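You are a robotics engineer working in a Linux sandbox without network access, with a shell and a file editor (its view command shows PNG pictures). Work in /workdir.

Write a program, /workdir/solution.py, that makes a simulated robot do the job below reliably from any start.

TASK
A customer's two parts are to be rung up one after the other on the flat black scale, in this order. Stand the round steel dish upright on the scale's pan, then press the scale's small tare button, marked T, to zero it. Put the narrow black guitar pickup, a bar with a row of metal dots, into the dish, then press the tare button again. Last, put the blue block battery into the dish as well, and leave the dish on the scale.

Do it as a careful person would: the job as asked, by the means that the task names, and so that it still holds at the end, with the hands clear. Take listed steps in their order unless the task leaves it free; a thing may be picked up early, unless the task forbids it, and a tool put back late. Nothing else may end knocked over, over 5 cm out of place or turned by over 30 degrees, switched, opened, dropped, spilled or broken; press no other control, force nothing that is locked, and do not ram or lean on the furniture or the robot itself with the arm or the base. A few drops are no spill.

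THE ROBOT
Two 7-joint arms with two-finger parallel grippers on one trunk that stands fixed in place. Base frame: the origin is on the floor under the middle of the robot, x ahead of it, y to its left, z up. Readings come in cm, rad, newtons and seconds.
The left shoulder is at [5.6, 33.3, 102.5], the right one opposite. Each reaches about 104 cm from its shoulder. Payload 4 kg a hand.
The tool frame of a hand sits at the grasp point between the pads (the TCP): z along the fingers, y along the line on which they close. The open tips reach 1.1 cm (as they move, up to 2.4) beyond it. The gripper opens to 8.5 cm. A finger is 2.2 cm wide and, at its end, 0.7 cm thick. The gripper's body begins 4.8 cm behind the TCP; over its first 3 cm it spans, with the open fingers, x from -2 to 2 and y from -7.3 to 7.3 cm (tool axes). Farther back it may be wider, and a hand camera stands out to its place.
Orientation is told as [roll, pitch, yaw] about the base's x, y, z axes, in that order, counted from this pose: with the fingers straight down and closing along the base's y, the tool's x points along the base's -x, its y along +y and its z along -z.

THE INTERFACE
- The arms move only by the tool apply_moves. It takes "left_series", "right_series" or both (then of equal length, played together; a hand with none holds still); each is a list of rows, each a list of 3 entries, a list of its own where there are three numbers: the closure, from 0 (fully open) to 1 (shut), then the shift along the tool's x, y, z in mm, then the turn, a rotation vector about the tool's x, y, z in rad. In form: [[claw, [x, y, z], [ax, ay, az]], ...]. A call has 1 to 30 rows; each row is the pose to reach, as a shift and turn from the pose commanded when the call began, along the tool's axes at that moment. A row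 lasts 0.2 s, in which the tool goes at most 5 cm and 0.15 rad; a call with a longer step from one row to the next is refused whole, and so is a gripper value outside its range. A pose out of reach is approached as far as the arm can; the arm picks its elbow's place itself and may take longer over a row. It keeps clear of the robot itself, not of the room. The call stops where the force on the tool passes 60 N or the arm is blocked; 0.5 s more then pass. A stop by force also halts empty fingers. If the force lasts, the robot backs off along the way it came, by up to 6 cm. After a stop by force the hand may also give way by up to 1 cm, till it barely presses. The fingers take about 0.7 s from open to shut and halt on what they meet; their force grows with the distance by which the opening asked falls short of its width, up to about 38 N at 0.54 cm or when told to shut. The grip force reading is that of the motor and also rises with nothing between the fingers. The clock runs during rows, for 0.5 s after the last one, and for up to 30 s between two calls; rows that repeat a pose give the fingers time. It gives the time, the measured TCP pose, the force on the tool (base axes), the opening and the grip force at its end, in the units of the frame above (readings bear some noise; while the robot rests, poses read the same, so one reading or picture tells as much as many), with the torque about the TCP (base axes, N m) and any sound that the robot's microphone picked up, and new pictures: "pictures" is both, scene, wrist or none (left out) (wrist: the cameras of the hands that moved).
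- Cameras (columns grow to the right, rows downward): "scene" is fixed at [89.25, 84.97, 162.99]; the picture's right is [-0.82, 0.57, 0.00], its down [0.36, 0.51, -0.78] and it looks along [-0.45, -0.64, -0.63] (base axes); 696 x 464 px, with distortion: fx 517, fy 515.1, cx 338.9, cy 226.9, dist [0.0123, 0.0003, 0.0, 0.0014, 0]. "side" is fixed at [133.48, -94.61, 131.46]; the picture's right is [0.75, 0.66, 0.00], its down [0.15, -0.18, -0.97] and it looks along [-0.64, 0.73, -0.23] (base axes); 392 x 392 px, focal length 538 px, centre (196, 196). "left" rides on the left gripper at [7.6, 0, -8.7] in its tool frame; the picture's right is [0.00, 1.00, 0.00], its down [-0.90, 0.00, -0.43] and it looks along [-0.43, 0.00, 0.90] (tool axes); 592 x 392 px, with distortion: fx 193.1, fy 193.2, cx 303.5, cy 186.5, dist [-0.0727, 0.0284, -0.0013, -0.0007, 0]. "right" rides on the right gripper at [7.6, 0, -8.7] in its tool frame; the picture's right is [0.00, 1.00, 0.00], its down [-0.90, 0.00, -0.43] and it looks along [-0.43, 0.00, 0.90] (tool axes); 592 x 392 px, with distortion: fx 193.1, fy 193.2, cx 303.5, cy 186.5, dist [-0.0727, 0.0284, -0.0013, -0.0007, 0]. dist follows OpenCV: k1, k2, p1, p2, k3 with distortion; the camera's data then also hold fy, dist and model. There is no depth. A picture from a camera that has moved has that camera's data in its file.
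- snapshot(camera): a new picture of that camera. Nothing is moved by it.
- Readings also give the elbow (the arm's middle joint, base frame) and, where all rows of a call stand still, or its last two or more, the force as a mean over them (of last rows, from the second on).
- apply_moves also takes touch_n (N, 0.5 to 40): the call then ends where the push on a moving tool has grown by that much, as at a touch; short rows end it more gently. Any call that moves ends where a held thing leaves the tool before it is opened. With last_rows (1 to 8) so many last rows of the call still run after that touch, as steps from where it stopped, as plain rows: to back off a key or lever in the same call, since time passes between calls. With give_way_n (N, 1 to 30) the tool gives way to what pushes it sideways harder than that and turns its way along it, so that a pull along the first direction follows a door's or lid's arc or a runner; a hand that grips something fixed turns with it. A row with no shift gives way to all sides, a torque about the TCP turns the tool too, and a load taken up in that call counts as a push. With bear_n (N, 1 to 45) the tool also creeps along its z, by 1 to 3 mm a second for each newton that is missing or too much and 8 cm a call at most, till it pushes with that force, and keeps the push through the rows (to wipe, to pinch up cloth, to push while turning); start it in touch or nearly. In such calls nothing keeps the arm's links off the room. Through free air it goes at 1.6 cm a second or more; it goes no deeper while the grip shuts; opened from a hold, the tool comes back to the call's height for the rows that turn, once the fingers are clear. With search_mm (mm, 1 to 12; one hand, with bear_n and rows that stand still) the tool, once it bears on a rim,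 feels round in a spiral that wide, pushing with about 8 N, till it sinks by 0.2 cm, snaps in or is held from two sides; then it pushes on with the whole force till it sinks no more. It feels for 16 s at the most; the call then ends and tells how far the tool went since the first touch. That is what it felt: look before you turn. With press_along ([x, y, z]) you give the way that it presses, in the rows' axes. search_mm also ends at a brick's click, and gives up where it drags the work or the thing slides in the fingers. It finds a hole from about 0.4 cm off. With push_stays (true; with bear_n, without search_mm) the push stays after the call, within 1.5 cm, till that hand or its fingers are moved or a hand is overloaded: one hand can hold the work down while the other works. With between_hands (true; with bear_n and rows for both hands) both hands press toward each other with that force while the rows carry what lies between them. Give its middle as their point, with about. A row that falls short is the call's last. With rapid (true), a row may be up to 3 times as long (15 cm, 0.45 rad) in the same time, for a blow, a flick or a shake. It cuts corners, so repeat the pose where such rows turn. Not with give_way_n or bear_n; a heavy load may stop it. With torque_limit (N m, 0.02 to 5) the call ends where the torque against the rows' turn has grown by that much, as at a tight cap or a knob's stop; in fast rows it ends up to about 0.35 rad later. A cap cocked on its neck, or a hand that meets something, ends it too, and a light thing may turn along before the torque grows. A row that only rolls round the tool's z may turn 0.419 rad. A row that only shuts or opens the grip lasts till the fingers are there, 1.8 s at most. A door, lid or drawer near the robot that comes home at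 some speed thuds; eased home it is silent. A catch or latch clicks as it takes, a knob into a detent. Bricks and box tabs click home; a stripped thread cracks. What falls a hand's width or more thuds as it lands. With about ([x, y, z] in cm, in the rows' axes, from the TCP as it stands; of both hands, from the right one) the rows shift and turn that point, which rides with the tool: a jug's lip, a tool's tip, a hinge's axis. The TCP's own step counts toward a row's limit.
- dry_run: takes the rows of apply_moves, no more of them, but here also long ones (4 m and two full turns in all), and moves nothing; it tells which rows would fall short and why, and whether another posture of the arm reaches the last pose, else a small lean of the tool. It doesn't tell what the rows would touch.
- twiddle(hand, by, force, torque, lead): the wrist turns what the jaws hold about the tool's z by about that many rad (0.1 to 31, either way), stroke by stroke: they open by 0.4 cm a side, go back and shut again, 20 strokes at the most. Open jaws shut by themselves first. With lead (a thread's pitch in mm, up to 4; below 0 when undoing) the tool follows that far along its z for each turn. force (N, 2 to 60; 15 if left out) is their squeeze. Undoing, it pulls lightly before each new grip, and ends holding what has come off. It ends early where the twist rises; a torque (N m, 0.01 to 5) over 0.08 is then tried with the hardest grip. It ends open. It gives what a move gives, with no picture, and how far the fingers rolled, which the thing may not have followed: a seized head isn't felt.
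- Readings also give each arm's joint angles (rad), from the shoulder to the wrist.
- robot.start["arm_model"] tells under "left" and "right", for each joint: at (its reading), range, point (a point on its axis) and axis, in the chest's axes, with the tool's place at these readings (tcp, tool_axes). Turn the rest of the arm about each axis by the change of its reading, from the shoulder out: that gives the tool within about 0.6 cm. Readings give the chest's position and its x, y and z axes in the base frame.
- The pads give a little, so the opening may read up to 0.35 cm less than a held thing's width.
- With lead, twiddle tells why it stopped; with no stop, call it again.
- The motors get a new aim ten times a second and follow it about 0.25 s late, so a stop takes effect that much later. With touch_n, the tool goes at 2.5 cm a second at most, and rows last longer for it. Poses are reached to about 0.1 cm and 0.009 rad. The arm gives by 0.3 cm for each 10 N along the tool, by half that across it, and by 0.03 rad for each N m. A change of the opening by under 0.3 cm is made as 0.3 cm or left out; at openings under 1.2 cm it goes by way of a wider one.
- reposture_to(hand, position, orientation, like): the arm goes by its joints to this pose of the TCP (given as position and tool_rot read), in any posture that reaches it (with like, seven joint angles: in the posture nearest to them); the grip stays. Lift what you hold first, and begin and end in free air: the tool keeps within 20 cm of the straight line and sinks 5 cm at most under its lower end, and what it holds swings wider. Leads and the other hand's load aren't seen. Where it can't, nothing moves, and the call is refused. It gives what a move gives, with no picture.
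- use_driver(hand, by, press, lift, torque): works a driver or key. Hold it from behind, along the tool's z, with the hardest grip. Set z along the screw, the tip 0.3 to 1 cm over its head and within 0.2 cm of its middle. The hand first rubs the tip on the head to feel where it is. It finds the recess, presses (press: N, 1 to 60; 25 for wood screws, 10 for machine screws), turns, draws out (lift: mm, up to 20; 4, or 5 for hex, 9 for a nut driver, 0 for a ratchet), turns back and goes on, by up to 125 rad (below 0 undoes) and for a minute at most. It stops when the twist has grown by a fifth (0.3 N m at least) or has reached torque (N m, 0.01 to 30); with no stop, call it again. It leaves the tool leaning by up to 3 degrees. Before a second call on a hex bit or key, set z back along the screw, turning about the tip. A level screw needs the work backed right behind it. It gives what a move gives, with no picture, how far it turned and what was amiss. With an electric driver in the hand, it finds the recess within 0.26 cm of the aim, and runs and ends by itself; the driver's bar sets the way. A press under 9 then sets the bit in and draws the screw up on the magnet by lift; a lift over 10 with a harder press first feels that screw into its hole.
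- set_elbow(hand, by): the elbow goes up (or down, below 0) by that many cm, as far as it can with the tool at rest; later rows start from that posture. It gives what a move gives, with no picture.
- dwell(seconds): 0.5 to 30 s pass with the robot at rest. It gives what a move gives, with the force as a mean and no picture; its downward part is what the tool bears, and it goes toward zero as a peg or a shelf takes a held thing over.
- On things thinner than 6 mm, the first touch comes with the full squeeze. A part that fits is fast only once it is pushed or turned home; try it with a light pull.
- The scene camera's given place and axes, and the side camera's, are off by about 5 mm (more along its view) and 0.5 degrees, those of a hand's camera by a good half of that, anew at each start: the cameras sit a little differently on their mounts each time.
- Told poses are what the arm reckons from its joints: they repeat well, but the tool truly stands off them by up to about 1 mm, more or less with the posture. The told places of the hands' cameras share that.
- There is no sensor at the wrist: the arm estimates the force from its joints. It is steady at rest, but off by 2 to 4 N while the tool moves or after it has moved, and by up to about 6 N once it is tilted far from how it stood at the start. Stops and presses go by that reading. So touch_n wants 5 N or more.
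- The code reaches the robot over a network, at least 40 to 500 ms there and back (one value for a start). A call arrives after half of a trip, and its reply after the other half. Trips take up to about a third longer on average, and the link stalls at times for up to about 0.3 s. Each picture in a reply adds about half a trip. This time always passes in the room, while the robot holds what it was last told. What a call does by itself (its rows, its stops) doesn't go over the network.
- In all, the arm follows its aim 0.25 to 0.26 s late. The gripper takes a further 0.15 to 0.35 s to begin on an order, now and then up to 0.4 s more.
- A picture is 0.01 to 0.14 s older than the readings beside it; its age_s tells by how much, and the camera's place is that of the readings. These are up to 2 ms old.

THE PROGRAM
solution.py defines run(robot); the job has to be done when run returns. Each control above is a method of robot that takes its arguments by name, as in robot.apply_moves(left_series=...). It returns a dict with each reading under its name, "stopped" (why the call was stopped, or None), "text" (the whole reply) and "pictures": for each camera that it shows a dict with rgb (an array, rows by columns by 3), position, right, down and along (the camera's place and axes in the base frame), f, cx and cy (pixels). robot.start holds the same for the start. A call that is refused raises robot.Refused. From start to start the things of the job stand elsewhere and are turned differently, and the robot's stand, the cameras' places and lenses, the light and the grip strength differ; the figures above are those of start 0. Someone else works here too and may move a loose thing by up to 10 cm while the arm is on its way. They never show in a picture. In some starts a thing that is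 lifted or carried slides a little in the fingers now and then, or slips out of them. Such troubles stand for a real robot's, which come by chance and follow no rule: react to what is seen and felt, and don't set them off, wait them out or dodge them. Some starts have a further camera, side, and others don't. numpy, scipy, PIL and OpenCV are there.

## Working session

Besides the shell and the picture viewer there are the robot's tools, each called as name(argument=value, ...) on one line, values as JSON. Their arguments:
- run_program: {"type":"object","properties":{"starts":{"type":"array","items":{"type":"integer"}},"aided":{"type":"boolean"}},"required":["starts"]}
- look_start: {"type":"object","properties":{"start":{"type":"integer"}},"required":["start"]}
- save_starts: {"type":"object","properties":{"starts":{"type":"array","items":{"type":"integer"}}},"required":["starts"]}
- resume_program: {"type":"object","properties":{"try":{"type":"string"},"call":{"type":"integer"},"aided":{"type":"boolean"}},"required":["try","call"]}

Start 0 reads:
clock: 0.0
left_position: [28.38, 59.23, 116.13]
left_tool_rot: [0.0, 0.0, 0.0]
left_contact_force: [0.0, 0.0, 0.0]
left_torque: [0.0, 0.0, 0.0]
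left_grip_width: 8.51
left_grip_force: 0.1
left_joint angles: [-0.864, 0.075, 0.005, 1.41, 0.0, 1.655, -2.272]
left_elbow: [7.7, 35.8, 144.38]
right_position: [35.56, -12.49, 118.32]
right_tool_rot: [-0.002, -0.002, -0.002]
right_contact_force: [0.0, 0.0, 0.0]
right_torque: [0.0, 0.0, 0.0]
right_grip_width: 8.51
right_grip_force: 0.1
right_joint angles: [0.562, 0.119, -0.052, 1.292, 0.009, 1.73, 2.529]
right_elbow: [10.49, -30.79, 144.31]
chest position: [-0.01, 0.01, 102.49]
chest axes: [[1.0, -0.0002, 0.0], [0.0002, 1.0, 0.0], [0.0, 0.0, 1.0]]
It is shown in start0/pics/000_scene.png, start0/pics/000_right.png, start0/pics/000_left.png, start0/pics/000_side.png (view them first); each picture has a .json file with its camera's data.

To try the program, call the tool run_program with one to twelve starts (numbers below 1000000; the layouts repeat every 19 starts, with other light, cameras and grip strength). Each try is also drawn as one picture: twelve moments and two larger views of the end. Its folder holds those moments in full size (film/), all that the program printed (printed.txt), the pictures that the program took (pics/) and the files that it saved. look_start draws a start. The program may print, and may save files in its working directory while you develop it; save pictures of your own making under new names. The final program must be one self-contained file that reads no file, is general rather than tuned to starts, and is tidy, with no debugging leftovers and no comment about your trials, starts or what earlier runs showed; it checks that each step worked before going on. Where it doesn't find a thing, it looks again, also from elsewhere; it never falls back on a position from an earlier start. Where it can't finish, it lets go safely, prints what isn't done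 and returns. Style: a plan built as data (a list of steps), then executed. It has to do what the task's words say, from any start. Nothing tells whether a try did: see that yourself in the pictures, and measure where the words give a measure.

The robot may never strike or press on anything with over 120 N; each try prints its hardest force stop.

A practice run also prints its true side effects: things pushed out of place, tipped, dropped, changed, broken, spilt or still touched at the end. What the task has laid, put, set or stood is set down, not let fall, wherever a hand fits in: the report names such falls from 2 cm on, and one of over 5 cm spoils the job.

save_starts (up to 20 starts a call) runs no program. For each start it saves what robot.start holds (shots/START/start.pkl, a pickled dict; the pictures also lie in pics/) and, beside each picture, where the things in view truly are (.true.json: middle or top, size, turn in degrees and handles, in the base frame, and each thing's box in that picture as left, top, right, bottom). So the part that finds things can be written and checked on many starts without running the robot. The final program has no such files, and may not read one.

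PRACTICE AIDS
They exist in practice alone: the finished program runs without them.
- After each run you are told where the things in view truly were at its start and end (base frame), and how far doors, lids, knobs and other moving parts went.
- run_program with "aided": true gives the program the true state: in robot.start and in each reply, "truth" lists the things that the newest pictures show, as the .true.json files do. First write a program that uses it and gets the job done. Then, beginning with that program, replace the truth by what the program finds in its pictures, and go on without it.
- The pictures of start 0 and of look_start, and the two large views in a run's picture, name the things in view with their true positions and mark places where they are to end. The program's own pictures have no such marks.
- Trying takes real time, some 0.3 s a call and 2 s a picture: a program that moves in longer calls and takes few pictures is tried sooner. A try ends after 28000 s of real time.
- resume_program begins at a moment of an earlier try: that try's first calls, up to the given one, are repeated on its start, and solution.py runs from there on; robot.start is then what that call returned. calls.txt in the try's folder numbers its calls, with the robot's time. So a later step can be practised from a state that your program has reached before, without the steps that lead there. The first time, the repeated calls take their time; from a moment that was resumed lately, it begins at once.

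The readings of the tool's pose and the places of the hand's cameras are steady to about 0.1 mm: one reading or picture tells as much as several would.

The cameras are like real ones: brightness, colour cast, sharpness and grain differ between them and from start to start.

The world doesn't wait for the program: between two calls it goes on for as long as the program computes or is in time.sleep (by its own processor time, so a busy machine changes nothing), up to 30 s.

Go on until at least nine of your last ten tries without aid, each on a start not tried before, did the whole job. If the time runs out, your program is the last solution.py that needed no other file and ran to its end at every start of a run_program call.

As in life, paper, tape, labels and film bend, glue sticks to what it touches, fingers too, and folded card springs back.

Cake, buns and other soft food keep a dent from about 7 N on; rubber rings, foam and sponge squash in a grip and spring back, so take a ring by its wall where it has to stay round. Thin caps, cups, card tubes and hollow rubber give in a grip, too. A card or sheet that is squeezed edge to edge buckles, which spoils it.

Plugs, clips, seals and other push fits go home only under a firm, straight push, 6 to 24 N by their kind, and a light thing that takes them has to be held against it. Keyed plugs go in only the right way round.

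```bash
cd /workdir; ls -laR . | head -50; cat start0/pics/*.json; nproc; free -g; python3 -c "import cv2, scipy, numpy; print(cv2.__version__, scipy.__version__, numpy.__version__)"; pip list 2>/dev/null
```

```text
.:
total 16
drwxr-xr-x  4 agent agent 4096 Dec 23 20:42 .
drwxr-xr-x 22 root  root  4096 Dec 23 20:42 ..
drwxr-xr-x  2 agent agent 4096 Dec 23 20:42 pics
drwxr-xr-x  3 agent agent 4096 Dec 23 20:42 start0

./pics:
total 8
drwxr-xr-x 2 agent agent 4096 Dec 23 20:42 .
drwxr-xr-x 4 agent agent 4096 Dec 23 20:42 ..

./start0:
total 12
drwxr-xr-x 3 agent agent 4096 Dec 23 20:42 .
drwxr-xr-x 4 agent agent 4096 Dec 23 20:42 ..
drwxr-xr-x 2 agent agent 4096 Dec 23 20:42 pics

./start0/pics:
total 1228
drwxr-xr-x 2 agent agent   4096 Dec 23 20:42 .
drwxr-xr-x 3 agent agent   4096 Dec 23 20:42 ..
-rw-r--r-- 1 agent agent    272 Jan  1  1970 000_left.json
-rw-r--r-- 1 agent agent 260487 Jan  1  1970 000_left.png
-rw-r--r-- 1 agent agent    276 Jan  1  1970 000_right.json
-rw-r--r-- 1 agent agent 309300 Jan  1  1970 000_right.png
-rw-r--r-- 1 agent agent    269 Jan  1  1970 000_scene.json
-rw-r--r-- 1 agent agent 412530 Jan  1  1970 000_scene.png
-rw-r--r-- 1 agent agent    197 Jan  1  1970 000_side.json
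-rw-r--r-- 1 agent agent 244171 Jan  1  1970 000_side.png
{"position": [20.81, 59.27, 124.86], "right": [-0.0, 1.0, -0.0008], "down": [0.9026, 0.0003, 0.4305], "along": [0.4305, -0.0007, -0.9026], "f": 193.1, "cx": 303.5, "cy": 186.5, "fy": 193.2, "dist": [-0.0727, 0.0284, -0.0013, -0.0007, 0], "model": "radial", "age_s": 0.048}{"position": [27.83, -12.43, 127.04], "right": [0.0023, 1.0, -0.0025], "down": [0.9018, -0.0011, 0.4323], "along": [0.4323, -0.0032, -0.9018], "f": 193.1, "cx": 303.5, "cy": 186.5, "fy": 193.2, "dist": [-0.0727, 0.0284, -0.0013, -0.0007, 0], "model": "radial", "age_s": 0.019}{"position": [89.25, 84.97, 162.99], "right": [-0.8193, 0.5733, 0.0], "down": [0.3589, 0.5128, -0.7799], "along": [-0.4471, -0.639, -0.6259], "f": 517.0, "cx": 338.9, "cy": 226.9, "fy": 515.1, "dist": [0.0123, 0.0003, 0.0, 0.0014, 0], "model": "radial", "age_s": 0.043}{"position": [133.48, -94.61, 131.46], "right": [0.7533, 0.6577, 0.0], "down": [0.1542, -0.1766, -0.9721], "along": [-0.6393, 0.7323, -0.2344], "f": 538.5, "cx": 196.0, "cy": 196.0, "age_s": 0.021}2
               total        used        free      shared  buff/cache   available
Mem:               3           0           3           0           0           3
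Swap:              0           0           0
4.12.0 1.16.1 2.3.5
```

View /workdir/start0/pics/000_scene.png

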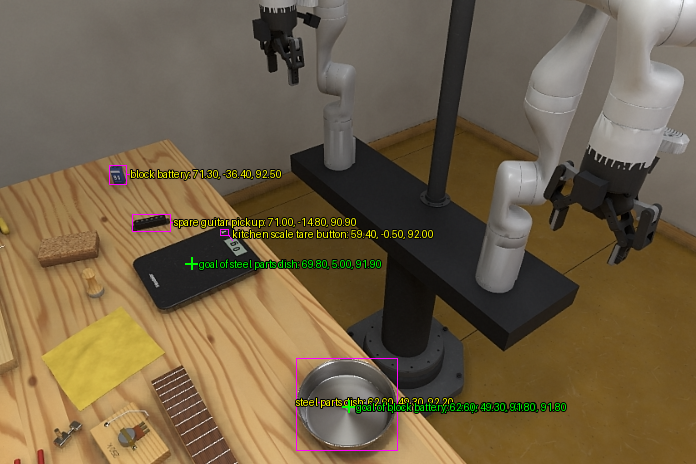

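View /workdir/start0/pics/000_right.png

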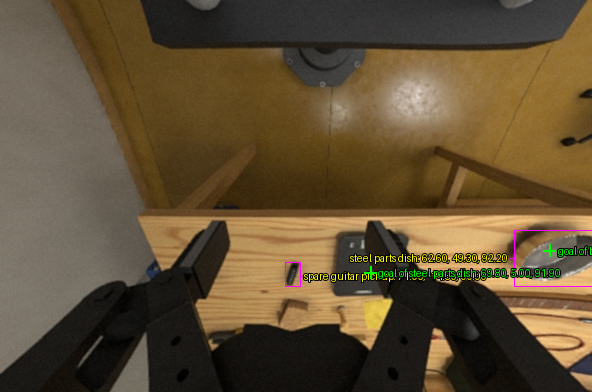

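View /workdir/start0/pics/000_left.png

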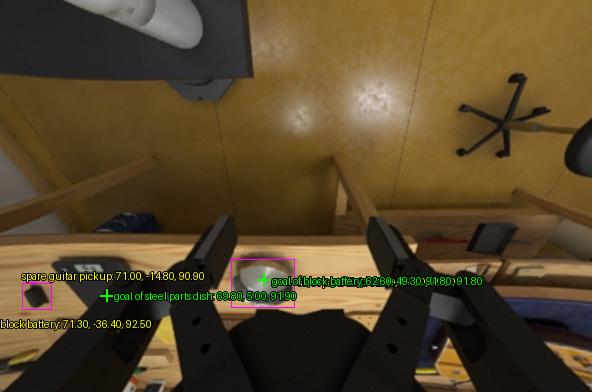

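View /workdir/start0/pics/000_side.png

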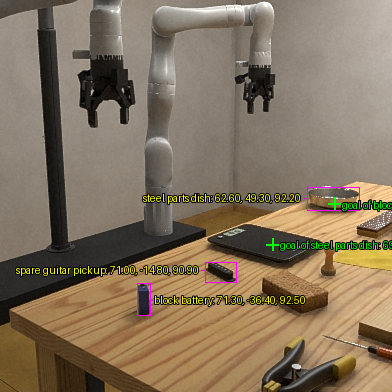

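save_starts(starts=[0,1,2,3,4,5,6,7,8,9,10,11,12,13,14,15,16,17,18,19])

```text
shots/0: start.pkl, pics/000_scene.true.json, pics/000_right.true.json, pics/000_left.true.json, pics/000_side.true.json
shots/1: start.pkl, pics/000_scene.true.json, pics/000_right.true.json, pics/000_left.true.json, pics/000_side.true.json
shots/2: start.pkl, pics/000_scene.true.json, pics/000_right.true.json, pics/000_left.true.json, pics/000_side.true.json
shots/3: start.pkl, pics/000_scene.true.json, pics/000_right.true.json, pics/000_left.true.json, pics/000_side.true.json
shots/4: start.pkl, pics/000_scene.true.json, pics/000_right.true.json, pics/000_left.true.json, pics/000_side.true.json
shots/5: start.pkl, pics/000_scene.true.json, pics/000_right.true.json, pics/000_left.true.json, pics/000_side.true.json
shots/6: start.pkl, pics/000_scene.true.json, pics/000_right.true.json, pics/000_left.true.json, pics/000_side.true.json
shots/7: start.pkl, pics/000_scene.true.json, pics/000_right.true.json, pics/000_left.true.json, pics/000_side.true.json
shots/8: start.pkl, pics/000_scene.true.json, pics/000_right.true.json, pics/000_left.true.json, pics/000_side.true.json
shots/9: start.pkl, pics/000_scene.true.json, pics/000_right.true.json, pics/000_left.true.json, pics/000_side.true.json
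shots/10: start.pkl, pics/000_scene.true.json, pics/000_right.true.json, pics/000_left.true.json, pics/000_side.true.json
shots/11: start.pkl, pics/000_scene.true.json, pics/000_right.true.json, pics/000_left.true.json, pics/000_side.true.json
shots/12: start.pkl, pics/000_scene.true.json, pics/000_right.true.json, pics/000_left.true.json, pics/000_side.true.json
shots/13: start.pkl, pics/000_scene.true.json, pics/000_right.true.json, pics/000_left.true.json, pics/000_side.true.json
shots/14: start.pkl, pics/000_scene.true.json, pics/000_right.true.json, pics/000_left.true.json, pics/000_side.true.json
shots/15: start.pkl, pics/000_scene.true.json, pics/000_right.true.json, pics/000_left.true.json, pics/000_side.true.json
shots/16: start.pkl, pics/000_scene.true.json, pics/000_right.true.json, pics/000_left.true.json, pics/000_side.true.json
shots/17: start.pkl, pics/000_scene.true.json, pics/000_right.true.json, pics/000_left.true.json, pics/000_side.true.json
shots/18: start.pkl, pics/000_scene.true.json, pics/000_right.true.json, pics/000_left.true.json, pics/000_side.true.json
shots/19: start.pkl, pics/000_scene.true.json, pics/000_right.true.json, pics/000_left.true.json, pics/000_side.true.json
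```

```bash
cd /workdir; ls -R shots/0 shots/1; cat shots/0/pics/000_scene.true.json; echo; python3 -c "
import pickle
s=pickle.load(open('shots/0/start.pkl','rb'))
for k,v in s.items():
    if k=='pictures':
        for c,p in v.items():
            print(c,{a:(b if a!='rgb' else b.shape) for a,b in p.items()})
    else: print(k,':',v)
"
```

```text
shots/0:
pics
start.pkl

shots/0/pics:
000_left.json
000_left.png
000_left.true.json
000_right.json
000_right.png
000_right.true.json
000_scene.json
000_scene.png
000_scene.true.json
000_side.json
000_side.png
000_side.true.json

shots/1:
pics
start.pkl

shots/1/pics:
000_left.json
000_left.png
000_left.true.json
000_right.json
000_right.png
000_right.true.json
000_scene.json
000_scene.png
000_scene.true.json
000_side.json
000_side.png
000_side.true.json
{"time_s": 0.0, "things": [{"name": "steel parts dish", "centre": [62.6, 49.3, 92.2], "size": [15.0, 14.6, 4.2], "yaw": -168.0, "tilt": 0, "foot_top_z": [90.1, 94.3], "box": [296, 358, 397, 450]}, {"name": "kitchen scale pan", "top": [69.8, 5.0, 91.9], "size": [14.6, 14.0], "yaw": -90.0}, {"name": "kitchen scale tare button", "centre": [59.4, -0.5, 92.0], "handles": [[59.4, -0.5, 92.2]], "moves": "slides", "axis": [0.0, 0.0, -1.0], "now": -0.0, "shut_open": [0.0, 0.2], "box": [220, 229, 228, 235]}, {"name": "spare guitar pickup", "centre": [71.0, -14.8, 90.9], "size": [8.4, 2.2, 1.6], "yaw": -15.0, "tilt": 0, "foot_top_z": [90.1, 91.7], "box": [132, 214, 170, 231]}, {"name": "block battery", "centre": [71.3, -36.4, 92.5], "size": [2.6, 1.8, 4.8], "yaw": 145.0, "tilt": 0, "foot_top_z": [90.1, 94.9], "box": [109, 165, 126, 184]}]}
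stopped : None
text : clock: 0.0
left_position: [28.38, 59.23, 116.13]
left_tool_rot: [0.0, 0.0, 0.0]
left_contact_force: [0.0, 0.0, 0.0]
left_torque: [0.0, 0.0, 0.0]
left_grip_width: 8.51
left_grip_force: 0.1
left_joint angles: [-0.864, 0.075, 0.005, 1.41, 0.0, 1.655, -2.272]
left_elbow: [7.7, 35.8, 144.38]
right_position: [35.56, -12.49, 118.32]
right_tool_rot: [-0.002, -0.002, -0.002]
right_contact_force: [0.0, 0.0, 0.0]
right_torque: [0.0, 0.0, 0.0]
right_grip_width: 8.51
right_grip_force: 0.1
right_joint angles: [0.562, 0.119, -0.052, 1.292, 0.009, 1.73, 2.529]
right_elbow: [10.49, -30.79, 144.31]
chest position: [-0.01, 0.01, 102.49]
chest axes: [[1.0, -0.0002, 0.0], [0.0002, 1.0, 0.0], [0.0, 0.0, 1.0]]
clock : 0.0
left_position : [28.38, 59.23, 116.13]
left_tool_rot : [0.0, 0.0, 0.0]
left_contact_force : [0.0, 0.0, 0.0]
left_torque : [0.0, 0.0, 0.0]
left_grip_width : 8.51
left_grip_force : 0.1
left_joint angles : [-0.864, 0.075, 0.005, 1.41, 0.0, 1.655, -2.272]
left_elbow : [7.7, 35.8, 144.38]
right_position : [35.56, -12.49, 118.32]
right_tool_rot : [-0.002, -0.002, -0.002]
right_contact_force : [0.0, 0.0, 0.0]
right_torque : [0.0, 0.0, 0.0]
right_grip_width : 8.51
right_grip_force : 0.1
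right_joint angles : [0.562, 0.119, -0.052, 1.292, 0.009, 1.73, 2.529]
right_elbow : [10.49, -30.79, 144.31]
chest position : [-0.01, 0.01, 102.49]
chest axes : [[1.0, -0.0002, 0.0], [0.0002, 1.0, 0.0], [0.0, 0.0, 1.0]]
scene {'position': array([ 89.25,  84.97, 162.99]), 'right': array([-0.8193,  0.5733,  0.    ]), 'down': array([ 0.3589,  0.5128, -0.7799]), 'along': array([-0.4471, -0.639 , -0.6259]), 'f': 517.0, 'cx': 338.9, 'cy': 226.9, 'fy': 515.1, 'dist': array([0.0123, 0.0003, 0.    , 0.0014, 0.    ]), 'model': 'radial', 'age_s': 0.043, 'rgb': (464, 696, 3)}
right {'position': array([ 27.83, -12.43, 127.04]), 'right': array([ 0.0023,  1.    , -0.0025]), 'down': array([ 0.9018, -0.0011,  0.4323]), 'along': array([ 0.4323, -0.0032, -0.9018]), 'f': 193.1, 'cx': 303.5, 'cy': 186.5, 'fy': 193.2, 'dist': array([-0.0727,  0.0284, -0.0013, -0.0007,  0.    ]), 'model': 'radial', 'age_s': 0.019, 'rgb': (392, 592, 3)}
left {'position': array([ 20.81,  59.27, 124.86]), 'right': array([-0.e+00,  1.e+00, -8.e-04]), 'down': array([9.026e-01, 3.000e-04, 4.305e-01]), 'along': array([ 4.305e-01, -7.000e-04, -9.026e-01]), 'f': 193.1, 'cx': 303.5, 'cy': 186.5, 'fy': 193.2, 'dist': array([-0.0727,  0.0284, -0.0013, -0.0007,  0.    ]), 'model': 'radial', 'age_s': 0.048, 'rgb': (392, 592, 3)}
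side {'position': array([133.48, -94.61, 131.46]), 'right': array([0.7533, 0.6577, 0.    ]), 'down': array([ 0.1542, -0.1766, -0.9721]), 'along': array([-0.6393,  0.7323, -0.2344]), 'f': 538.5, 'cx': 196.0, 'cy': 196.0, 'age_s': 0.021, 'rgb': (392, 392, 3)}
arm_model : {'left': {'at': [-0.86341, 0.0754, 0.00576, 1.41092, -0.00017, 1.65492, -2.27294], 'range': [[-3.05433, 3.05433], [-2.19911, 2.19911], [-3.05433, 3.05433], [0.03491, 2.53073], [-3.05433, 3.05433], [-2.04204, 2.04204], [-3.05433, 3.05433]], 'point': [[6.0, 33.0, -12.84], [5.59, 33.35, 0.0], [6.14, 34.97, 20.98], [7.65, 35.76, 41.96], [21.55, 51.21, 43.71], [28.37, 59.26, 44.61], [28.39, 59.25, 27.86]], 'axis': [[0.0, 0.0, -1.0], [-0.76, 0.6499, 0.0], [0.0489, 0.0572, 0.9972], [-0.7638, 0.6455, 0.0004], [0.6432, 0.761, 0.0843], [-0.7637, 0.6455, 0.0002], [0.0, 0.0003, -1.0]], 'slides': [False, False, False, False, False, False, False], 'tcp': [28.39, 59.26, 13.66], 'tool_axes': [[-1.0, -0.0004, 0.0], [-0.0004, 1.0, 0.0003], [0.0, 0.0003, -1.0]]}, 'right': {'at': [0.56147, 0.11903, -0.05201, 1.29242, 0.00803, 1.72997, 2.52828], 'range': [[-3.05433, 3.05433], [-2.19911, 2.19911], [-3.05433, 3.05433], [0.03491, 2.53073], [-3.05433, 3.05433], [-2.04204, 2.04204], [-3.05433, 3.05433]], 'point': [[6.0, -33.0, -12.84], [6.29, -33.46, 0.0], [8.74, -32.66, 20.89], [10.49, -30.81, 41.78], [26.96, -18.47, 45.1], [35.51, -12.45, 46.78], [35.53, -12.45, 30.03]], 'axis': [[0.0, 0.0, 1.0], [-0.5324, 0.8465, 0.0], [-0.1005, -0.0632, -0.9929], [-0.5753, 0.8179, 0.0062], [-0.8081, -0.5672, -0.1589], [-0.5743, 0.8187, -0.0018], [-0.0014, 0.0013, 1.0]], 'slides': [False, False, False, False, False, False, False], 'tcp': [35.55, -12.47, 15.83], 'tool_axes': [[-1.0, 0.0016, -0.0014], [0.0016, 1.0, -0.0013], [0.0014, -0.0013, -1.0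]]}}
```

```bash
cd /workdir; cat > dev_list.py <<'E'
import pickle, json, glob, numpy as np, sys
for i in range(20):
    s=pickle.load(open(f'shots/{i}/start.pkl','rb'))
    th={}
    for f in glob.glob(f'shots/{i}/pics/*.true.json'):
        for t in json.load(open(f))['things']:
            th.setdefault(t['name'],t).setdefault('in',[]).append(f.split('_')[1].split('.')[0])
    print('==',i,list(s['pictures']),'L',s['left_position'],s['left_tool_rot'],'R',s['right_position'],s['right_tool_rot'],s['chest position'], s['pictures']['scene']['position'], s['pictures']['scene']['f'], s['pictures']['scene']['rgb'].shape, s['pictures']['left']['f'], s['pictures']['left']['rgb'].shape)
    for n,t in sorted(th.items()):
        print('   ',n,{k:v for k,v in t.items() if k not in('name','box','moves','axis','now','shut_open','handles')})
E
python3 dev_list.py
```

```text
== 0 ['scene', 'right', 'left', 'side'] L [28.38, 59.23, 116.13] [0.0, 0.0, 0.0] R [35.56, -12.49, 118.32] [-0.002, -0.002, -0.002] [-0.01, 0.01, 102.49] [ 89.25  84.97 162.99] 517.0 (464, 696, 3) 193.1 (392, 592, 3)
    block battery {'centre': [71.3, -36.4, 92.5], 'size': [2.6, 1.8, 4.8], 'yaw': 145.0, 'tilt': 0, 'foot_top_z': [90.1, 94.9], 'in': ['side', 'scene', 'right', 'left']}
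    kitchen scale pan {'top': [69.8, 5.0, 91.9], 'size': [14.6, 14.0], 'yaw': -90.0, 'in': ['side', 'scene', 'right', 'left']}
    kitchen scale tare button {'centre': [59.4, -0.5, 92.0], 'in': ['side', 'scene', 'right', 'left']}
    spare guitar pickup {'centre': [71.0, -14.8, 90.9], 'size': [8.4, 2.2, 1.6], 'yaw': -15.0, 'tilt': 0, 'foot_top_z': [90.1, 91.7], 'in': ['side', 'scene', 'right', 'left']}
    steel parts dish {'centre': [62.6, 49.3, 92.2], 'size': [15.0, 14.6, 4.2], 'yaw': -168.0, 'tilt': 0, 'foot_top_z': [90.1, 94.3], 'in': ['side', 'scene', 'right', 'left']}
== 1 ['scene', 'right', 'left', 'side'] L [32.96, 55.33, 117.27] [0.0, 0.0, -0.002] R [40.24, -22.31, 115.56] [0.002, -0.002, -0.002] [-0.0, -0.0, 102.46] [ 94.43  76.06 168.58] 607.3 (464, 696, 3) 193.1 (392, 592, 3)
    block battery {'centre': [60.2, -46.7, 92.5], 'size': [2.6, 1.8, 4.8], 'yaw': 114.0, 'tilt': 0, 'foot_top_z': [90.1, 94.9], 'in': ['side', 'scene', 'right', 'left']}
    kitchen scale {'centre': [68.0, 0.0, 91.0], 'size': [17.0, 22.0, 1.8], 'yaw': -90.0, 'tilt': 0, 'foot_top_z': [90.1, 91.9], 'in': ['side', 'scene', 'right', 'left']}
    kitchen scale pan {'top': [69.8, 0.0, 91.9], 'size': [14.6, 14.0], 'yaw': -90.0, 'in': ['side', 'scene', 'right', 'left']}
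    kitchen scale tare button {'centre': [59.4, -5.5, 92.0], 'in': ['side', 'scene', 'right', 'left']}
    spare guitar pickup {'centre': [75.0, -17.5, 90.9], 'size': [8.4, 2.2, 1.6], 'yaw': 31.0, 'tilt': 0, 'foot_top_z': [90.1, 91.7], 'in': ['side', 'scene', 'right', 'left']}
    steel parts dish {'centre': [64.6, 22.3, 92.2], 'size': [15.0, 14.6, 4.2], 'yaw': -160.0, 'tilt': 0, 'foot_top_z': [90.1, 94.3], 'in': ['side', 'scene', 'right', 'left']}
== 2 ['scene', 'right', 'left', 'side'] L [33.01, 55.19, 116.0] [0.0, 0.0, 0.0] R [34.46, -15.14, 119.28] [0.0, -0.002, 0.0] [0.01, -0.0, 102.49] [ 74.97  80.45 170.43] 632.9 (464, 696, 3) 193.1 (392, 592, 3)
    block battery {'centre': [72.4, -40.9, 92.5], 'size': [2.6, 1.8, 4.8], 'yaw': -39.0, 'tilt': 0, 'foot_top_z': [90.1, 94.9], 'in': ['side', 'scene', 'right', 'left']}
    kitchen scale {'centre': [63.0, -5.0, 91.0], 'size': [17.0, 22.0, 1.8], 'yaw': -90.0, 'tilt': 0, 'foot_top_z': [90.1, 91.9], 'in': ['side', 'scene', 'right', 'left']}
    kitchen scale pan {'top': [64.8, -5.0, 91.9], 'size': [14.6, 14.0], 'yaw': -90.0, 'in': ['side', 'scene', 'right', 'left']}
    kitchen scale tare button {'centre': [54.4, -10.5, 92.0], 'in': ['side', 'scene', 'right', 'left']}
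    spare guitar pickup {'centre': [60.6, -19.6, 90.9], 'size': [8.4, 2.2, 1.6], 'yaw': 45.0, 'tilt': 0, 'foot_top_z': [90.1, 91.7], 'in': ['side', 'scene', 'right', 'left']}
    steel parts dish {'centre': [54.8, 25.8, 92.2], 'size': [15.0, 14.6, 4.2], 'yaw': 8.0, 'tilt': 0, 'foot_top_z': [90.1, 94.3], 'in': ['side', 'scene', 'right', 'left']}
== 3 ['scene', 'right', 'left', 'side'] L [33.75, 54.13, 113.44] [0.0, 0.0, 0.0] R [34.0, -16.21, 117.16] [0.0, -0.004, 0.004] [-0.01, -0.02, 102.48] [ 81.91 -75.16 167.6 ] 407.1 (464, 696, 3) 193.1 (392, 592, 3)
    block battery {'centre': [66.4, -28.5, 92.5], 'size': [2.6, 1.8, 4.8], 'yaw': -7.0, 'tilt': 0, 'foot_top_z': [90.1, 94.9], 'in': ['side', 'scene', 'right', 'left']}
    kitchen scale pan {'top': [74.8, -5.0, 91.9], 'size': [14.6, 14.0], 'yaw': -90.0, 'in': ['side', 'scene', 'right', 'left']}
    kitchen scale tare button {'centre': [64.4, -10.5, 92.0], 'in': ['side', 'scene', 'right', 'left']}
    spare guitar pickup {'centre': [76.0, -44.8, 90.9], 'size': [8.4, 2.2, 1.6], 'yaw': 7.0, 'tilt': 0, 'foot_top_z': [90.1, 91.7], 'in': ['side', 'scene', 'right', 'left']}
    steel parts dish {'centre': [68.1, 21.3, 92.2], 'size': [15.0, 14.6, 4.2], 'yaw': -35.0, 'tilt': 0, 'foot_top_z': [90.1, 94.3], 'in': ['side', 'scene', 'right', 'left']}
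== 4 ['scene', 'right', 'left', 'side'] L [28.68, 59.3, 113.42] [0.0, 0.0, -0.002] R [36.81, -7.83, 117.5] [0.002, -0.002, 0.002] [0.01, -0.02, 102.48] [ 88.46 -55.43 167.31] 435.6 (464, 696, 3) 193.1 (392, 592, 3)
    block battery {'centre': [56.8, -20.2, 92.5], 'size': [2.6, 1.8, 4.8], 'yaw': -78.0, 'tilt': 0, 'foot_top_z': [90.1, 94.9], 'in': ['side', 'scene', 'right', 'left']}
    kitchen scale {'centre': [68.0, 0.0, 91.0], 'size': [17.0, 22.0, 1.8], 'yaw': -90.0, 'tilt': 0, 'foot_top_z': [90.1, 91.9], 'in': ['side', 'scene', 'right', 'left']}
    kitchen scale pan {'top': [69.8, 0.0, 91.9], 'size': [14.6, 14.0], 'yaw': -90.0, 'in': ['side', 'scene', 'right', 'left']}
    kitchen scale tare button {'centre': [59.4, -5.5, 92.0], 'in': ['side', 'scene', 'right', 'left']}
    spare guitar pickup {'centre': [63.4, -31.5, 90.9], 'size': [8.4, 2.2, 1.6], 'yaw': -163.0, 'tilt': 0, 'foot_top_z': [90.1, 91.7], 'in': ['side', 'scene', 'right', 'left']}
    steel parts dish {'centre': [68.4, 47.4, 92.2], 'size': [15.0, 14.6, 4.2], 'yaw': -95.0, 'tilt': 0, 'foot_top_z': [90.1, 94.3], 'in': ['side', 'scene', 'right', 'left']}
== 5 ['scene', 'right', 'left', 'side'] L [32.41, 56.01, 118.4] [0.001, 0.002, -0.002] R [42.58, -17.23, 113.42] [-0.002, -0.003, 0.0] [-0.01, -0.01, 102.48] [124.99  -8.01 174.75] 617.0 (464, 696, 3) 193.1 (392, 592, 3)
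    block battery {'centre': [78.4, -23.9, 92.5], 'size': [2.6, 1.8, 4.8], 'yaw': -64.0, 'tilt': 0, 'foot_top_z': [90.1, 94.9], 'in': ['side', 'scene', 'right', 'left']}
    kitchen scale {'centre': [68.0, -5.0, 91.0], 'size': [17.0, 22.0, 1.8], 'yaw': -90.0, 'tilt': 0, 'foot_top_z': [90.1, 91.9], 'in': ['side', 'scene', 'right', 'left']}
    kitchen scale pan {'top': [69.8, -5.0, 91.9], 'size': [14.6, 14.0], 'yaw': -90.0, 'in': ['side', 'scene', 'right', 'left']}
    kitchen scale tare button {'centre': [59.4, -10.5, 92.0], 'in': ['side', 'scene', 'right', 'left']}
    spare guitar pickup {'centre': [59.0, -32.3, 90.9], 'size': [8.4, 2.2, 1.6], 'yaw': -69.0, 'tilt': 0, 'foot_top_z': [90.1, 91.7], 'in': ['side', 'scene', 'right', 'left']}
    steel parts dish {'centre': [64.9, 28.2, 92.2], 'size': [15.0, 14.6, 4.2], 'yaw': 129.0, 'tilt': 0, 'foot_top_z': [90.1, 94.3], 'in': ['side', 'scene', 'right', 'left']}
== 6 ['scene', 'right', 'left', 'side'] L [31.61, 56.48, 113.39] [0.0, 0.002, 0.0] R [33.66, -16.83, 121.09] [0.0, 0.0, 0.0] [-0.0, -0.01, 102.47] [128.01 -14.65 170.05] 609.0 (464, 696, 3) 193.1 (392, 592, 3)
    block battery {'centre': [67.6, -31.2, 92.5], 'size': [2.6, 1.8, 4.8], 'yaw': 166.0, 'tilt': 0, 'foot_top_z': [90.1, 94.9], 'in': ['side', 'scene', 'right', 'left']}
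    kitchen scale pan {'top': [69.8, 0.0, 91.9], 'size': [14.6, 14.0], 'yaw': -90.0, 'in': ['side', 'scene', 'right', 'left']}
    kitchen scale tare button {'centre': [59.4, -5.5, 92.0], 'in': ['side', 'scene', 'right', 'left']}
    spare guitar pickup {'centre': [76.4, -31.6, 90.9], 'size': [8.4, 2.2, 1.6], 'yaw': -69.0, 'tilt': 0, 'foot_top_z': [90.1, 91.7], 'in': ['side', 'scene', 'right', 'left']}
    steel parts dish {'centre': [64.6, 30.0, 92.2], 'size': [15.0, 14.6, 4.2], 'yaw': -170.0, 'tilt': 0, 'foot_top_z': [90.1, 94.3], 'in': ['side', 'scene', 'right', 'left']}
== 7 ['scene', 'right', 'left', 'side'] L [33.49, 54.54, 117.4] [0.0, 0.0, 0.0] R [39.07, -24.24, 113.42] [0.0, -0.002, 0.0] [-0.02, 0.01, 102.47] [119.26   4.08 181.9 ] 507.2 (464, 696, 3) 193.1 (392, 592, 3)
    block battery {'centre': [61.2, -45.1, 92.5], 'size': [2.6, 1.8, 4.8], 'yaw': -154.0, 'tilt': 0, 'foot_top_z': [90.1, 94.9], 'in': ['side', 'scene', 'right', 'left']}
    kitchen scale {'centre': [63.0, -5.0, 91.0], 'size': [17.0, 22.0, 1.8], 'yaw': -90.0, 'tilt': 0, 'foot_top_z': [90.1, 91.9], 'in': ['side', 'scene', 'right', 'left']}
    kitchen scale pan {'top': [64.8, -5.0, 91.9], 'size': [14.6, 14.0], 'yaw': -90.0, 'in': ['side', 'scene', 'right', 'left']}
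    kitchen scale tare button {'centre': [54.4, -10.5, 92.0], 'in': ['side', 'scene', 'right', 'left']}
    spare guitar pickup {'centre': [71.7, -39.6, 90.9], 'size': [8.4, 2.2, 1.6], 'yaw': -159.0, 'tilt': 0, 'foot_top_z': [90.1, 91.7], 'in': ['side', 'scene', 'right', 'left']}
    steel parts dish {'centre': [57.3, 32.8, 92.2], 'size': [15.0, 14.6, 4.2], 'yaw': 157.0, 'tilt': 0, 'foot_top_z': [90.1, 94.3], 'in': ['side', 'scene', 'right', 'left']}
== 8 ['scene', 'right', 'left', 'side'] L [27.49, 60.53, 113.38] [0.0, 0.0, 0.0] R [36.57, -8.8, 116.01] [0.0, 0.0, 0.0] [0.0, -0.0, 102.48] [111.07  64.62 164.98] 538.4 (464, 696, 3) 193.1 (392, 592, 3)
    block battery {'centre': [68.7, -23.4, 92.5], 'size': [2.6, 1.8, 4.8], 'yaw': -122.0, 'tilt': 0, 'foot_top_z': [90.1, 94.9], 'in': ['side', 'scene', 'right', 'left']}
    kitchen scale {'centre': [68.0, 5.0, 91.0], 'size': [17.0, 22.0, 1.8], 'yaw': -90.0, 'tilt': 0, 'foot_top_z': [90.1, 91.9], 'in': ['side', 'scene', 'right', 'left']}
    kitchen scale pan {'top': [69.8, 5.0, 91.9], 'size': [14.6, 14.0], 'yaw': -90.0, 'in': ['side', 'scene', 'right', 'left']}
    kitchen scale tare button {'centre': [59.4, -0.5, 92.0], 'in': ['side', 'scene', 'right', 'left']}
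    spare guitar pickup {'centre': [56.8, -10.5, 90.9], 'size': [8.4, 2.2, 1.6], 'yaw': -128.0, 'tilt': 0, 'foot_top_z': [90.1, 91.7], 'in': ['side', 'scene', 'right', 'left']}
    steel parts dish {'centre': [62.3, 46.8, 92.2], 'size': [15.0, 14.6, 4.2], 'yaw': -27.0, 'tilt': 0, 'foot_top_z': [90.1, 94.3], 'in': ['side', 'scene', 'right', 'left']}
== 9 ['scene', 'right', 'left', 'side'] L [42.32, 18.02, 113.43] [0.0, 0.0, 0.0] R [43.17, -15.76, 113.41] [0.0, -0.001, 0.002] [0.01, -0.02, 102.49] [ 87.65  81.27 153.21] 564.3 (464, 696, 3) 193.1 (392, 592, 3)
    block battery {'centre': [71.8, -13.7, 92.5], 'size': [2.6, 1.8, 4.8], 'yaw': 134.0, 'tilt': 0, 'foot_top_z': [90.1, 94.9], 'in': ['side', 'scene', 'right', 'left']}
    kitchen scale {'centre': [68.0, 0.0, 91.0], 'size': [17.0, 22.0, 1.8], 'yaw': -90.0, 'tilt': 0, 'foot_top_z': [90.1, 91.9], 'in': ['side', 'scene', 'right', 'left']}
    kitchen scale pan {'top': [69.8, 0.0, 91.9], 'size': [14.6, 14.0], 'yaw': -90.0, 'in': ['side', 'scene', 'right', 'left']}
    kitchen scale tare button {'centre': [59.4, -5.5, 92.0], 'in': ['side', 'scene', 'right', 'left']}
    spare guitar pickup {'centre': [57.3, -25.5, 90.9], 'size': [8.4, 2.2, 1.6], 'yaw': -4.0, 'tilt': 0, 'foot_top_z': [90.1, 91.7], 'in': ['side', 'scene', 'right', 'left']}
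    steel parts dish {'centre': [61.4, 40.0, 92.2], 'size': [15.0, 14.6, 4.2], 'yaw': 27.0, 'tilt': 0, 'foot_top_z': [90.1, 94.3], 'in': ['side', 'scene', 'right', 'left']}
== 10 ['scene', 'right', 'left', 'side'] L [29.93, 58.62, 119.86] [0.002, -0.002, -0.002] R [43.71, -14.21, 113.43] [0.0, 0.0, 0.0] [-0.01, -0.01, 102.46] [124.15  59.78 163.19] 510.3 (464, 696, 3) 193.1 (392, 592, 3)
    block battery {'centre': [66.9, -30.5, 92.5], 'size': [2.6, 1.8, 4.8], 'yaw': -55.0, 'tilt': 0, 'foot_top_z': [90.1, 94.9], 'in': ['side', 'scene', 'right', 'left']}
    kitchen scale {'centre': [73.0, 0.0, 91.0], 'size': [17.0, 22.0, 1.8], 'yaw': -90.0, 'tilt': 0, 'foot_top_z': [90.1, 91.9], 'in': ['side', 'scene', 'right', 'left']}
    kitchen scale pan {'top': [74.8, 0.0, 91.9], 'size': [14.6, 14.0], 'yaw': -90.0, 'in': ['side', 'scene', 'right', 'left']}
    kitchen scale tare button {'centre': [64.4, -5.5, 92.0], 'in': ['side', 'scene', 'right', 'left']}
    spare guitar pickup {'centre': [79.8, -27.5, 90.9], 'size': [8.4, 2.2, 1.6], 'yaw': 141.0, 'tilt': 0, 'foot_top_z': [90.1, 91.7], 'in': ['side', 'scene', 'right', 'left']}
    steel parts dish {'centre': [70.2, 45.8, 92.2], 'size': [15.0, 14.6, 4.2], 'yaw': 31.0, 'tilt': 0, 'foot_top_z': [90.1, 94.3], 'in': ['side', 'scene', 'right', 'left']}
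== 11 ['scene', 'right', 'left', 'side'] L [31.86, 56.57, 113.38] [0.0, 0.0, 0.002] R [41.24, -20.32, 113.47] [0.0, -0.002, -0.001] [-0.01, 0.01, 102.48] [132.45 -32.6  164.79] 548.6 (464, 696, 3) 193.1 (392, 592, 3)
    block battery {'centre': [82.7, -41.0, 92.5], 'size': [2.6, 1.8, 4.8], 'yaw': -9.0, 'tilt': 0, 'foot_top_z': [90.1, 94.9], 'in': ['side', 'scene', 'right', 'left']}
    kitchen scale {'centre': [73.0, 0.0, 91.0], 'size': [17.0, 22.0, 1.8], 'yaw': -90.0, 'tilt': 0, 'foot_top_z': [90.1, 91.9], 'in': ['side', 'scene', 'right', 'left']}
    kitchen scale pan {'top': [74.8, 0.0, 91.9], 'size': [14.6, 14.0], 'yaw': -90.0, 'in': ['side', 'scene', 'right', 'left']}
    kitchen scale tare button {'centre': [64.4, -5.5, 92.0], 'in': ['side', 'scene', 'right', 'left']}
    spare guitar pickup {'centre': [64.4, -31.2, 90.9], 'size': [8.4, 2.2, 1.6], 'yaw': 20.0, 'tilt': 0, 'foot_top_z': [90.1, 91.7], 'in': ['side', 'scene', 'right', 'left']}
    steel parts dish {'centre': [68.3, 35.4, 92.2], 'size': [15.0, 14.6, 4.2], 'yaw': -140.0, 'tilt': 0, 'foot_top_z': [90.1, 94.3], 'in': ['side', 'scene', 'right', 'left']}
== 12 ['scene', 'right', 'left', 'side'] L [34.23, 53.62, 118.04] [0.0, 0.0, 0.0] R [37.45, -26.69, 117.91] [0.0, 0.0, -0.002] [-0.0, -0.02, 102.47] [104.95  57.58 176.18] 572.9 (464, 696, 3) 193.1 (392, 592, 3)
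    block battery {'centre': [62.7, -37.3, 92.5], 'size': [2.6, 1.8, 4.8], 'yaw': 177.0, 'tilt': 0, 'foot_top_z': [90.1, 94.9], 'in': ['side', 'scene', 'right', 'left']}
    kitchen scale pan {'top': [69.8, -5.0, 91.9], 'size': [14.6, 14.0], 'yaw': -90.0, 'in': ['side', 'scene', 'right', 'left']}
    kitchen scale tare button {'centre': [59.4, -10.5, 92.0], 'in': ['side', 'scene', 'right', 'left']}
    spare guitar pickup {'centre': [59.5, -44.2, 90.9], 'size': [8.4, 2.2, 1.6], 'yaw': -84.0, 'tilt': 0, 'foot_top_z': [90.1, 91.7], 'in': ['side', 'scene', 'right', 'left']}
    steel parts dish {'centre': [64.9, 24.4, 92.2], 'size': [15.0, 14.6, 4.2], 'yaw': 9.0, 'tilt': 0, 'foot_top_z': [90.1, 94.3], 'in': ['side', 'scene', 'right', 'left']}
== 13 ['scene', 'right', 'left', 'side'] L [36.67, 27.7, 120.87] [0.0, 0.0, 0.002] R [43.86, -13.73, 113.42] [0.002, -0.002, 0.0] [0.0, -0.02, 102.49] [110.02   7.33 183.65] 617.9 (464, 696, 3) 193.1 (392, 592, 3)
    block battery {'centre': [76.0, -8.2, 92.5], 'size': [2.6, 1.8, 4.8], 'yaw': -139.0, 'tilt': 0, 'foot_top_z': [90.1, 94.9], 'in': ['side', 'scene', 'right', 'left']}
    kitchen scale {'centre': [68.0, 5.0, 91.0], 'size': [17.0, 22.0, 1.8], 'yaw': -90.0, 'tilt': 0, 'foot_top_z': [90.1, 91.9], 'in': ['side', 'scene', 'right', 'left']}
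    kitchen scale pan {'top': [69.8, 5.0, 91.9], 'size': [14.6, 14.0], 'yaw': -90.0, 'in': ['side', 'scene', 'right', 'left']}
    kitchen scale tare button {'centre': [59.4, -0.5, 92.0], 'in': ['side', 'scene', 'right', 'left']}
    spare guitar pickup {'centre': [75.8, -22.2, 90.9], 'size': [8.4, 2.2, 1.6], 'yaw': -135.0, 'tilt': 0, 'foot_top_z': [90.1, 91.7], 'in': ['side', 'scene', 'right', 'left']}
    steel parts dish {'centre': [64.3, 44.9, 92.2], 'size': [15.0, 14.6, 4.2], 'yaw': 5.0, 'tilt': 0, 'foot_top_z': [90.1, 94.3], 'in': ['side', 'scene', 'right', 'left']}
== 14 ['scene', 'right', 'left', 'side'] L [30.16, 58.35, 119.39] [0.0, 0.0, 0.002] R [44.1, -12.98, 113.39] [0.0, 0.0, 0.0] [-0.01, -0.0, 102.46] [116.11  -1.26 186.91] 538.8 (464, 696, 3) 193.1 (392, 592, 3)
    block battery {'centre': [57.5, -41.0, 92.5], 'size': [2.6, 1.8, 4.8], 'yaw': -149.0, 'tilt': 0, 'foot_top_z': [90.1, 94.9], 'in': ['side', 'scene', 'right', 'left']}
    kitchen scale {'centre': [68.0, 0.0, 91.0], 'size': [17.0, 22.0, 1.8], 'yaw': -90.0, 'tilt': 0, 'foot_top_z': [90.1, 91.9], 'in': ['side', 'scene', 'right', 'left']}
    kitchen scale pan {'top': [69.8, 0.0, 91.9], 'size': [14.6, 14.0], 'yaw': -90.0, 'in': ['side', 'scene', 'right', 'left']}
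    kitchen scale tare button {'centre': [59.4, -5.5, 92.0], 'in': ['side', 'scene', 'right', 'left']}
    spare guitar pickup {'centre': [73.2, -14.5, 90.9], 'size': [8.4, 2.2, 1.6], 'yaw': -68.0, 'tilt': 0, 'foot_top_z': [90.1, 91.7], 'in': ['side', 'scene', 'right', 'left']}
    steel parts dish {'centre': [62.0, 41.1, 92.2], 'size': [15.0, 14.6, 4.2], 'yaw': 158.0, 'tilt': 0, 'foot_top_z': [90.1, 94.3], 'in': ['side', 'scene', 'right', 'left']}
== 15 ['scene', 'right', 'left', 'side'] L [35.05, 13.51, 120.66] [0.0, 0.002, 0.0] R [43.95, -13.52, 113.41] [0.0, 0.0, 0.0] [-0.0, -0.01, 102.48] [ 75.62 -57.46 177.53] 398.1 (464, 696, 3) 193.1 (392, 592, 3)
    block battery {'centre': [65.8, -41.6, 92.5], 'size': [2.6, 1.8, 4.8], 'yaw': -124.0, 'tilt': 0, 'foot_top_z': [90.1, 94.9], 'in': ['side', 'scene', 'right', 'left']}
    kitchen scale {'centre': [68.0, 0.0, 91.0], 'size': [17.0, 22.0, 1.8], 'yaw': -90.0, 'tilt': 0, 'foot_top_z': [90.1, 91.9], 'in': ['side', 'scene', 'right', 'left']}
    kitchen scale pan {'top': [69.8, 0.0, 91.9], 'size': [14.6, 14.0], 'yaw': -90.0, 'in': ['side', 'scene', 'right', 'left']}
    kitchen scale tare button {'centre': [59.4, -5.5, 92.0], 'in': ['side', 'scene', 'right', 'left']}
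    spare guitar pickup {'centre': [58.5, -33.5, 90.9], 'size': [8.4, 2.2, 1.6], 'yaw': 8.0, 'tilt': 0, 'foot_top_z': [90.1, 91.7], 'in': ['side', 'scene', 'right', 'left']}
    steel parts dish {'centre': [63.9, 42.2, 92.2], 'size': [15.0, 14.6, 4.2], 'yaw': 51.0, 'tilt': 0, 'foot_top_z': [90.1, 94.3], 'in': ['side', 'scene', 'right', 'left']}
== 16 ['scene', 'right', 'left', 'side'] L [36.75, 8.03, 116.23] [0.0, 0.0, 0.0] R [32.9, -18.26, 118.33] [0.0, 0.0, 0.0] [0.01, 0.02, 102.5] [113.58 -17.34 175.32] 532.5 (464, 696, 3) 193.1 (392, 592, 3)
    block battery {'centre': [63.4, -47.1, 92.5], 'size': [2.6, 1.8, 4.8], 'yaw': 134.0, 'tilt': 0, 'foot_top_z': [90.1, 94.9], 'in': ['side', 'scene', 'right', 'left']}
    kitchen scale {'centre': [68.0, 0.0, 91.0], 'size': [17.0, 22.0, 1.8], 'yaw': -90.0, 'tilt': 0, 'foot_top_z': [90.1, 91.9], 'in': ['side', 'scene', 'right', 'left']}
    kitchen scale pan {'top': [69.8, 0.0, 91.9], 'size': [14.6, 14.0], 'yaw': -90.0, 'in': ['side', 'scene', 'right', 'left']}
    kitchen scale tare button {'centre': [59.4, -5.5, 92.0], 'in': ['side', 'scene', 'right', 'left']}
    spare guitar pickup {'centre': [72.6, -38.3, 90.9], 'size': [8.4, 2.2, 1.6], 'yaw': -84.0, 'tilt': 0, 'foot_top_z': [90.1, 91.7], 'in': ['side', 'scene', 'right', 'left']}
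    steel parts dish {'centre': [63.0, 28.6, 92.2], 'size': [15.0, 14.6, 4.2], 'yaw': 94.0, 'tilt': 0, 'foot_top_z': [90.1, 94.3], 'in': ['side', 'scene', 'right', 'left']}
== 17 ['scene', 'right', 'left', 'side'] L [37.35, 3.9, 123.76] [-0.002, 0.0, -0.001] R [39.94, -22.75, 115.59] [0.001, 0.0, 0.0] [-0.01, 0.01, 102.48] [105.23   1.52 173.01] 605.3 (464, 696, 3) 193.1 (392, 592, 3)
    block battery {'centre': [51.5, -39.0, 92.5], 'size': [2.6, 1.8, 4.8], 'yaw': 20.0, 'tilt': 0, 'foot_top_z': [90.1, 94.9], 'in': ['side', 'scene', 'right', 'left']}
    kitchen scale {'centre': [63.0, -5.0, 91.0], 'size': [17.0, 22.0, 1.8], 'yaw': -90.0, 'tilt': 0, 'foot_top_z': [90.1, 91.9], 'in': ['side', 'scene', 'right', 'left']}
    kitchen scale pan {'top': [64.8, -5.0, 91.9], 'size': [14.6, 14.0], 'yaw': -90.0, 'in': ['side', 'scene', 'right', 'left']}
    kitchen scale tare button {'centre': [54.4, -10.5, 92.0], 'in': ['side', 'scene', 'right', 'left']}
    spare guitar pickup {'centre': [62.8, -47.6, 90.9], 'size': [8.4, 2.2, 1.6], 'yaw': -18.0, 'tilt': 0, 'foot_top_z': [90.1, 91.7], 'in': ['side', 'scene', 'right', 'left']}
    steel parts dish {'centre': [54.8, 13.3, 92.2], 'size': [15.0, 14.6, 4.2], 'yaw': -2.0, 'tilt': 0, 'foot_top_z': [90.1, 94.3], 'in': ['side', 'scene', 'right', 'left']}
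== 18 ['scene', 'right', 'left', 'side'] L [27.27, 60.85, 113.43] [0.002, 0.0, 0.002] R [36.91, -7.13, 113.38] [0.0, 0.0, 0.0] [-0.01, 0.01, 102.48] [ 70.12 -54.52 165.5 ] 426.9 (464, 696, 3) 193.1 (392, 592, 3)
    block battery {'centre': [55.5, -22.5, 92.5], 'size': [2.6, 1.8, 4.8], 'yaw': 15.0, 'tilt': 0, 'foot_top_z': [90.1, 94.9], 'in': ['side', 'scene', 'right', 'left']}
    kitchen scale {'centre': [68.0, 5.0, 91.0], 'size': [17.0, 22.0, 1.8], 'yaw': -90.0, 'tilt': 0, 'foot_top_z': [90.1, 91.9], 'in': ['side', 'scene', 'right', 'left']}
    kitchen scale pan {'top': [69.8, 5.0, 91.9], 'size': [14.6, 14.0], 'yaw': -90.0, 'in': ['side', 'scene', 'right', 'left']}
    kitchen scale tare button {'centre': [59.4, -0.5, 92.0], 'in': ['side', 'scene', 'right', 'left']}
    spare guitar pickup {'centre': [67.0, -20.2, 90.9], 'size': [8.4, 2.2, 1.6], 'yaw': 88.0, 'tilt': 0, 'foot_top_z': [90.1, 91.7], 'in': ['side', 'scene', 'right', 'left']}
    steel parts dish {'centre': [63.0, 52.2, 92.2], 'size': [15.0, 14.6, 4.2], 'yaw': -27.0, 'tilt': 0, 'foot_top_z': [90.1, 94.3], 'in': ['side', 'scene', 'right', 'left']}
== 19 ['scene', 'right', 'left', 'side'] L [28.13, 60.1, 118.69] [0.0, 0.002, 0.0] R [36.42, -9.35, 115.8] [-0.002, 0.0, 0.0] [0.01, -0.01, 102.48] [ 77.1  -66.91 166.53] 405.8 (464, 696, 3) 193.1 (392, 592, 3)
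    block battery {'centre': [71.3, -36.4, 92.5], 'size': [2.6, 1.8, 4.8], 'yaw': 145.0, 'tilt': 0, 'foot_top_z': [90.1, 94.9], 'in': ['side', 'scene', 'right', 'left']}
    kitchen scale {'centre': [68.0, 5.0, 91.0], 'size': [17.0, 22.0, 1.8], 'yaw': -90.0, 'tilt': 0, 'foot_top_z': [90.1, 91.9], 'in': ['side', 'scene', 'right', 'left']}
    kitchen scale pan {'top': [69.8, 5.0, 91.9], 'size': [14.6, 14.0], 'yaw': -90.0, 'in': ['side', 'scene', 'right', 'left']}
    kitchen scale tare button {'centre': [59.4, -0.5, 92.0], 'in': ['side', 'scene', 'right', 'left']}
    spare guitar pickup {'centre': [71.0, -14.8, 90.9], 'size': [8.4, 2.2, 1.6], 'yaw': -15.0, 'tilt': 0, 'foot_top_z': [90.1, 91.7], 'in': ['side', 'scene', 'right', 'left']}
    steel parts dish {'centre': [62.6, 49.3, 92.2], 'size': [15.0, 14.6, 4.2], 'yaw': -168.0, 'tilt': 0, 'foot_top_z': [90.1, 94.3], 'in': ['side', 'scene', 'right', 'left']}
```

```bash
cd /workdir; mkdir -p view; cat > dev_mont.py <<'E'
import pickle, numpy as np, cv2
ims=[]
for i in range(20):
    s=pickle.load(open(f'shots/{i}/start.pkl','rb'))
    im=s['pictures']['scene']['rgb'][:,:,::-1].copy()
    im=cv2.resize(im,(696,464))
    cv2.putText(im,str(i),(5,25),0,0.9,(0,255,0),2)
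    ims.append(im)
for k in range(0,20,4):
    cv2.imwrite(f'view/m{k//4}.png',np.vstack([np.hstack(ims[k:k+2]),np.hstack(ims[k+2:k+4])]))
E
python3 dev_mont.py
```

```text
(no output)
```

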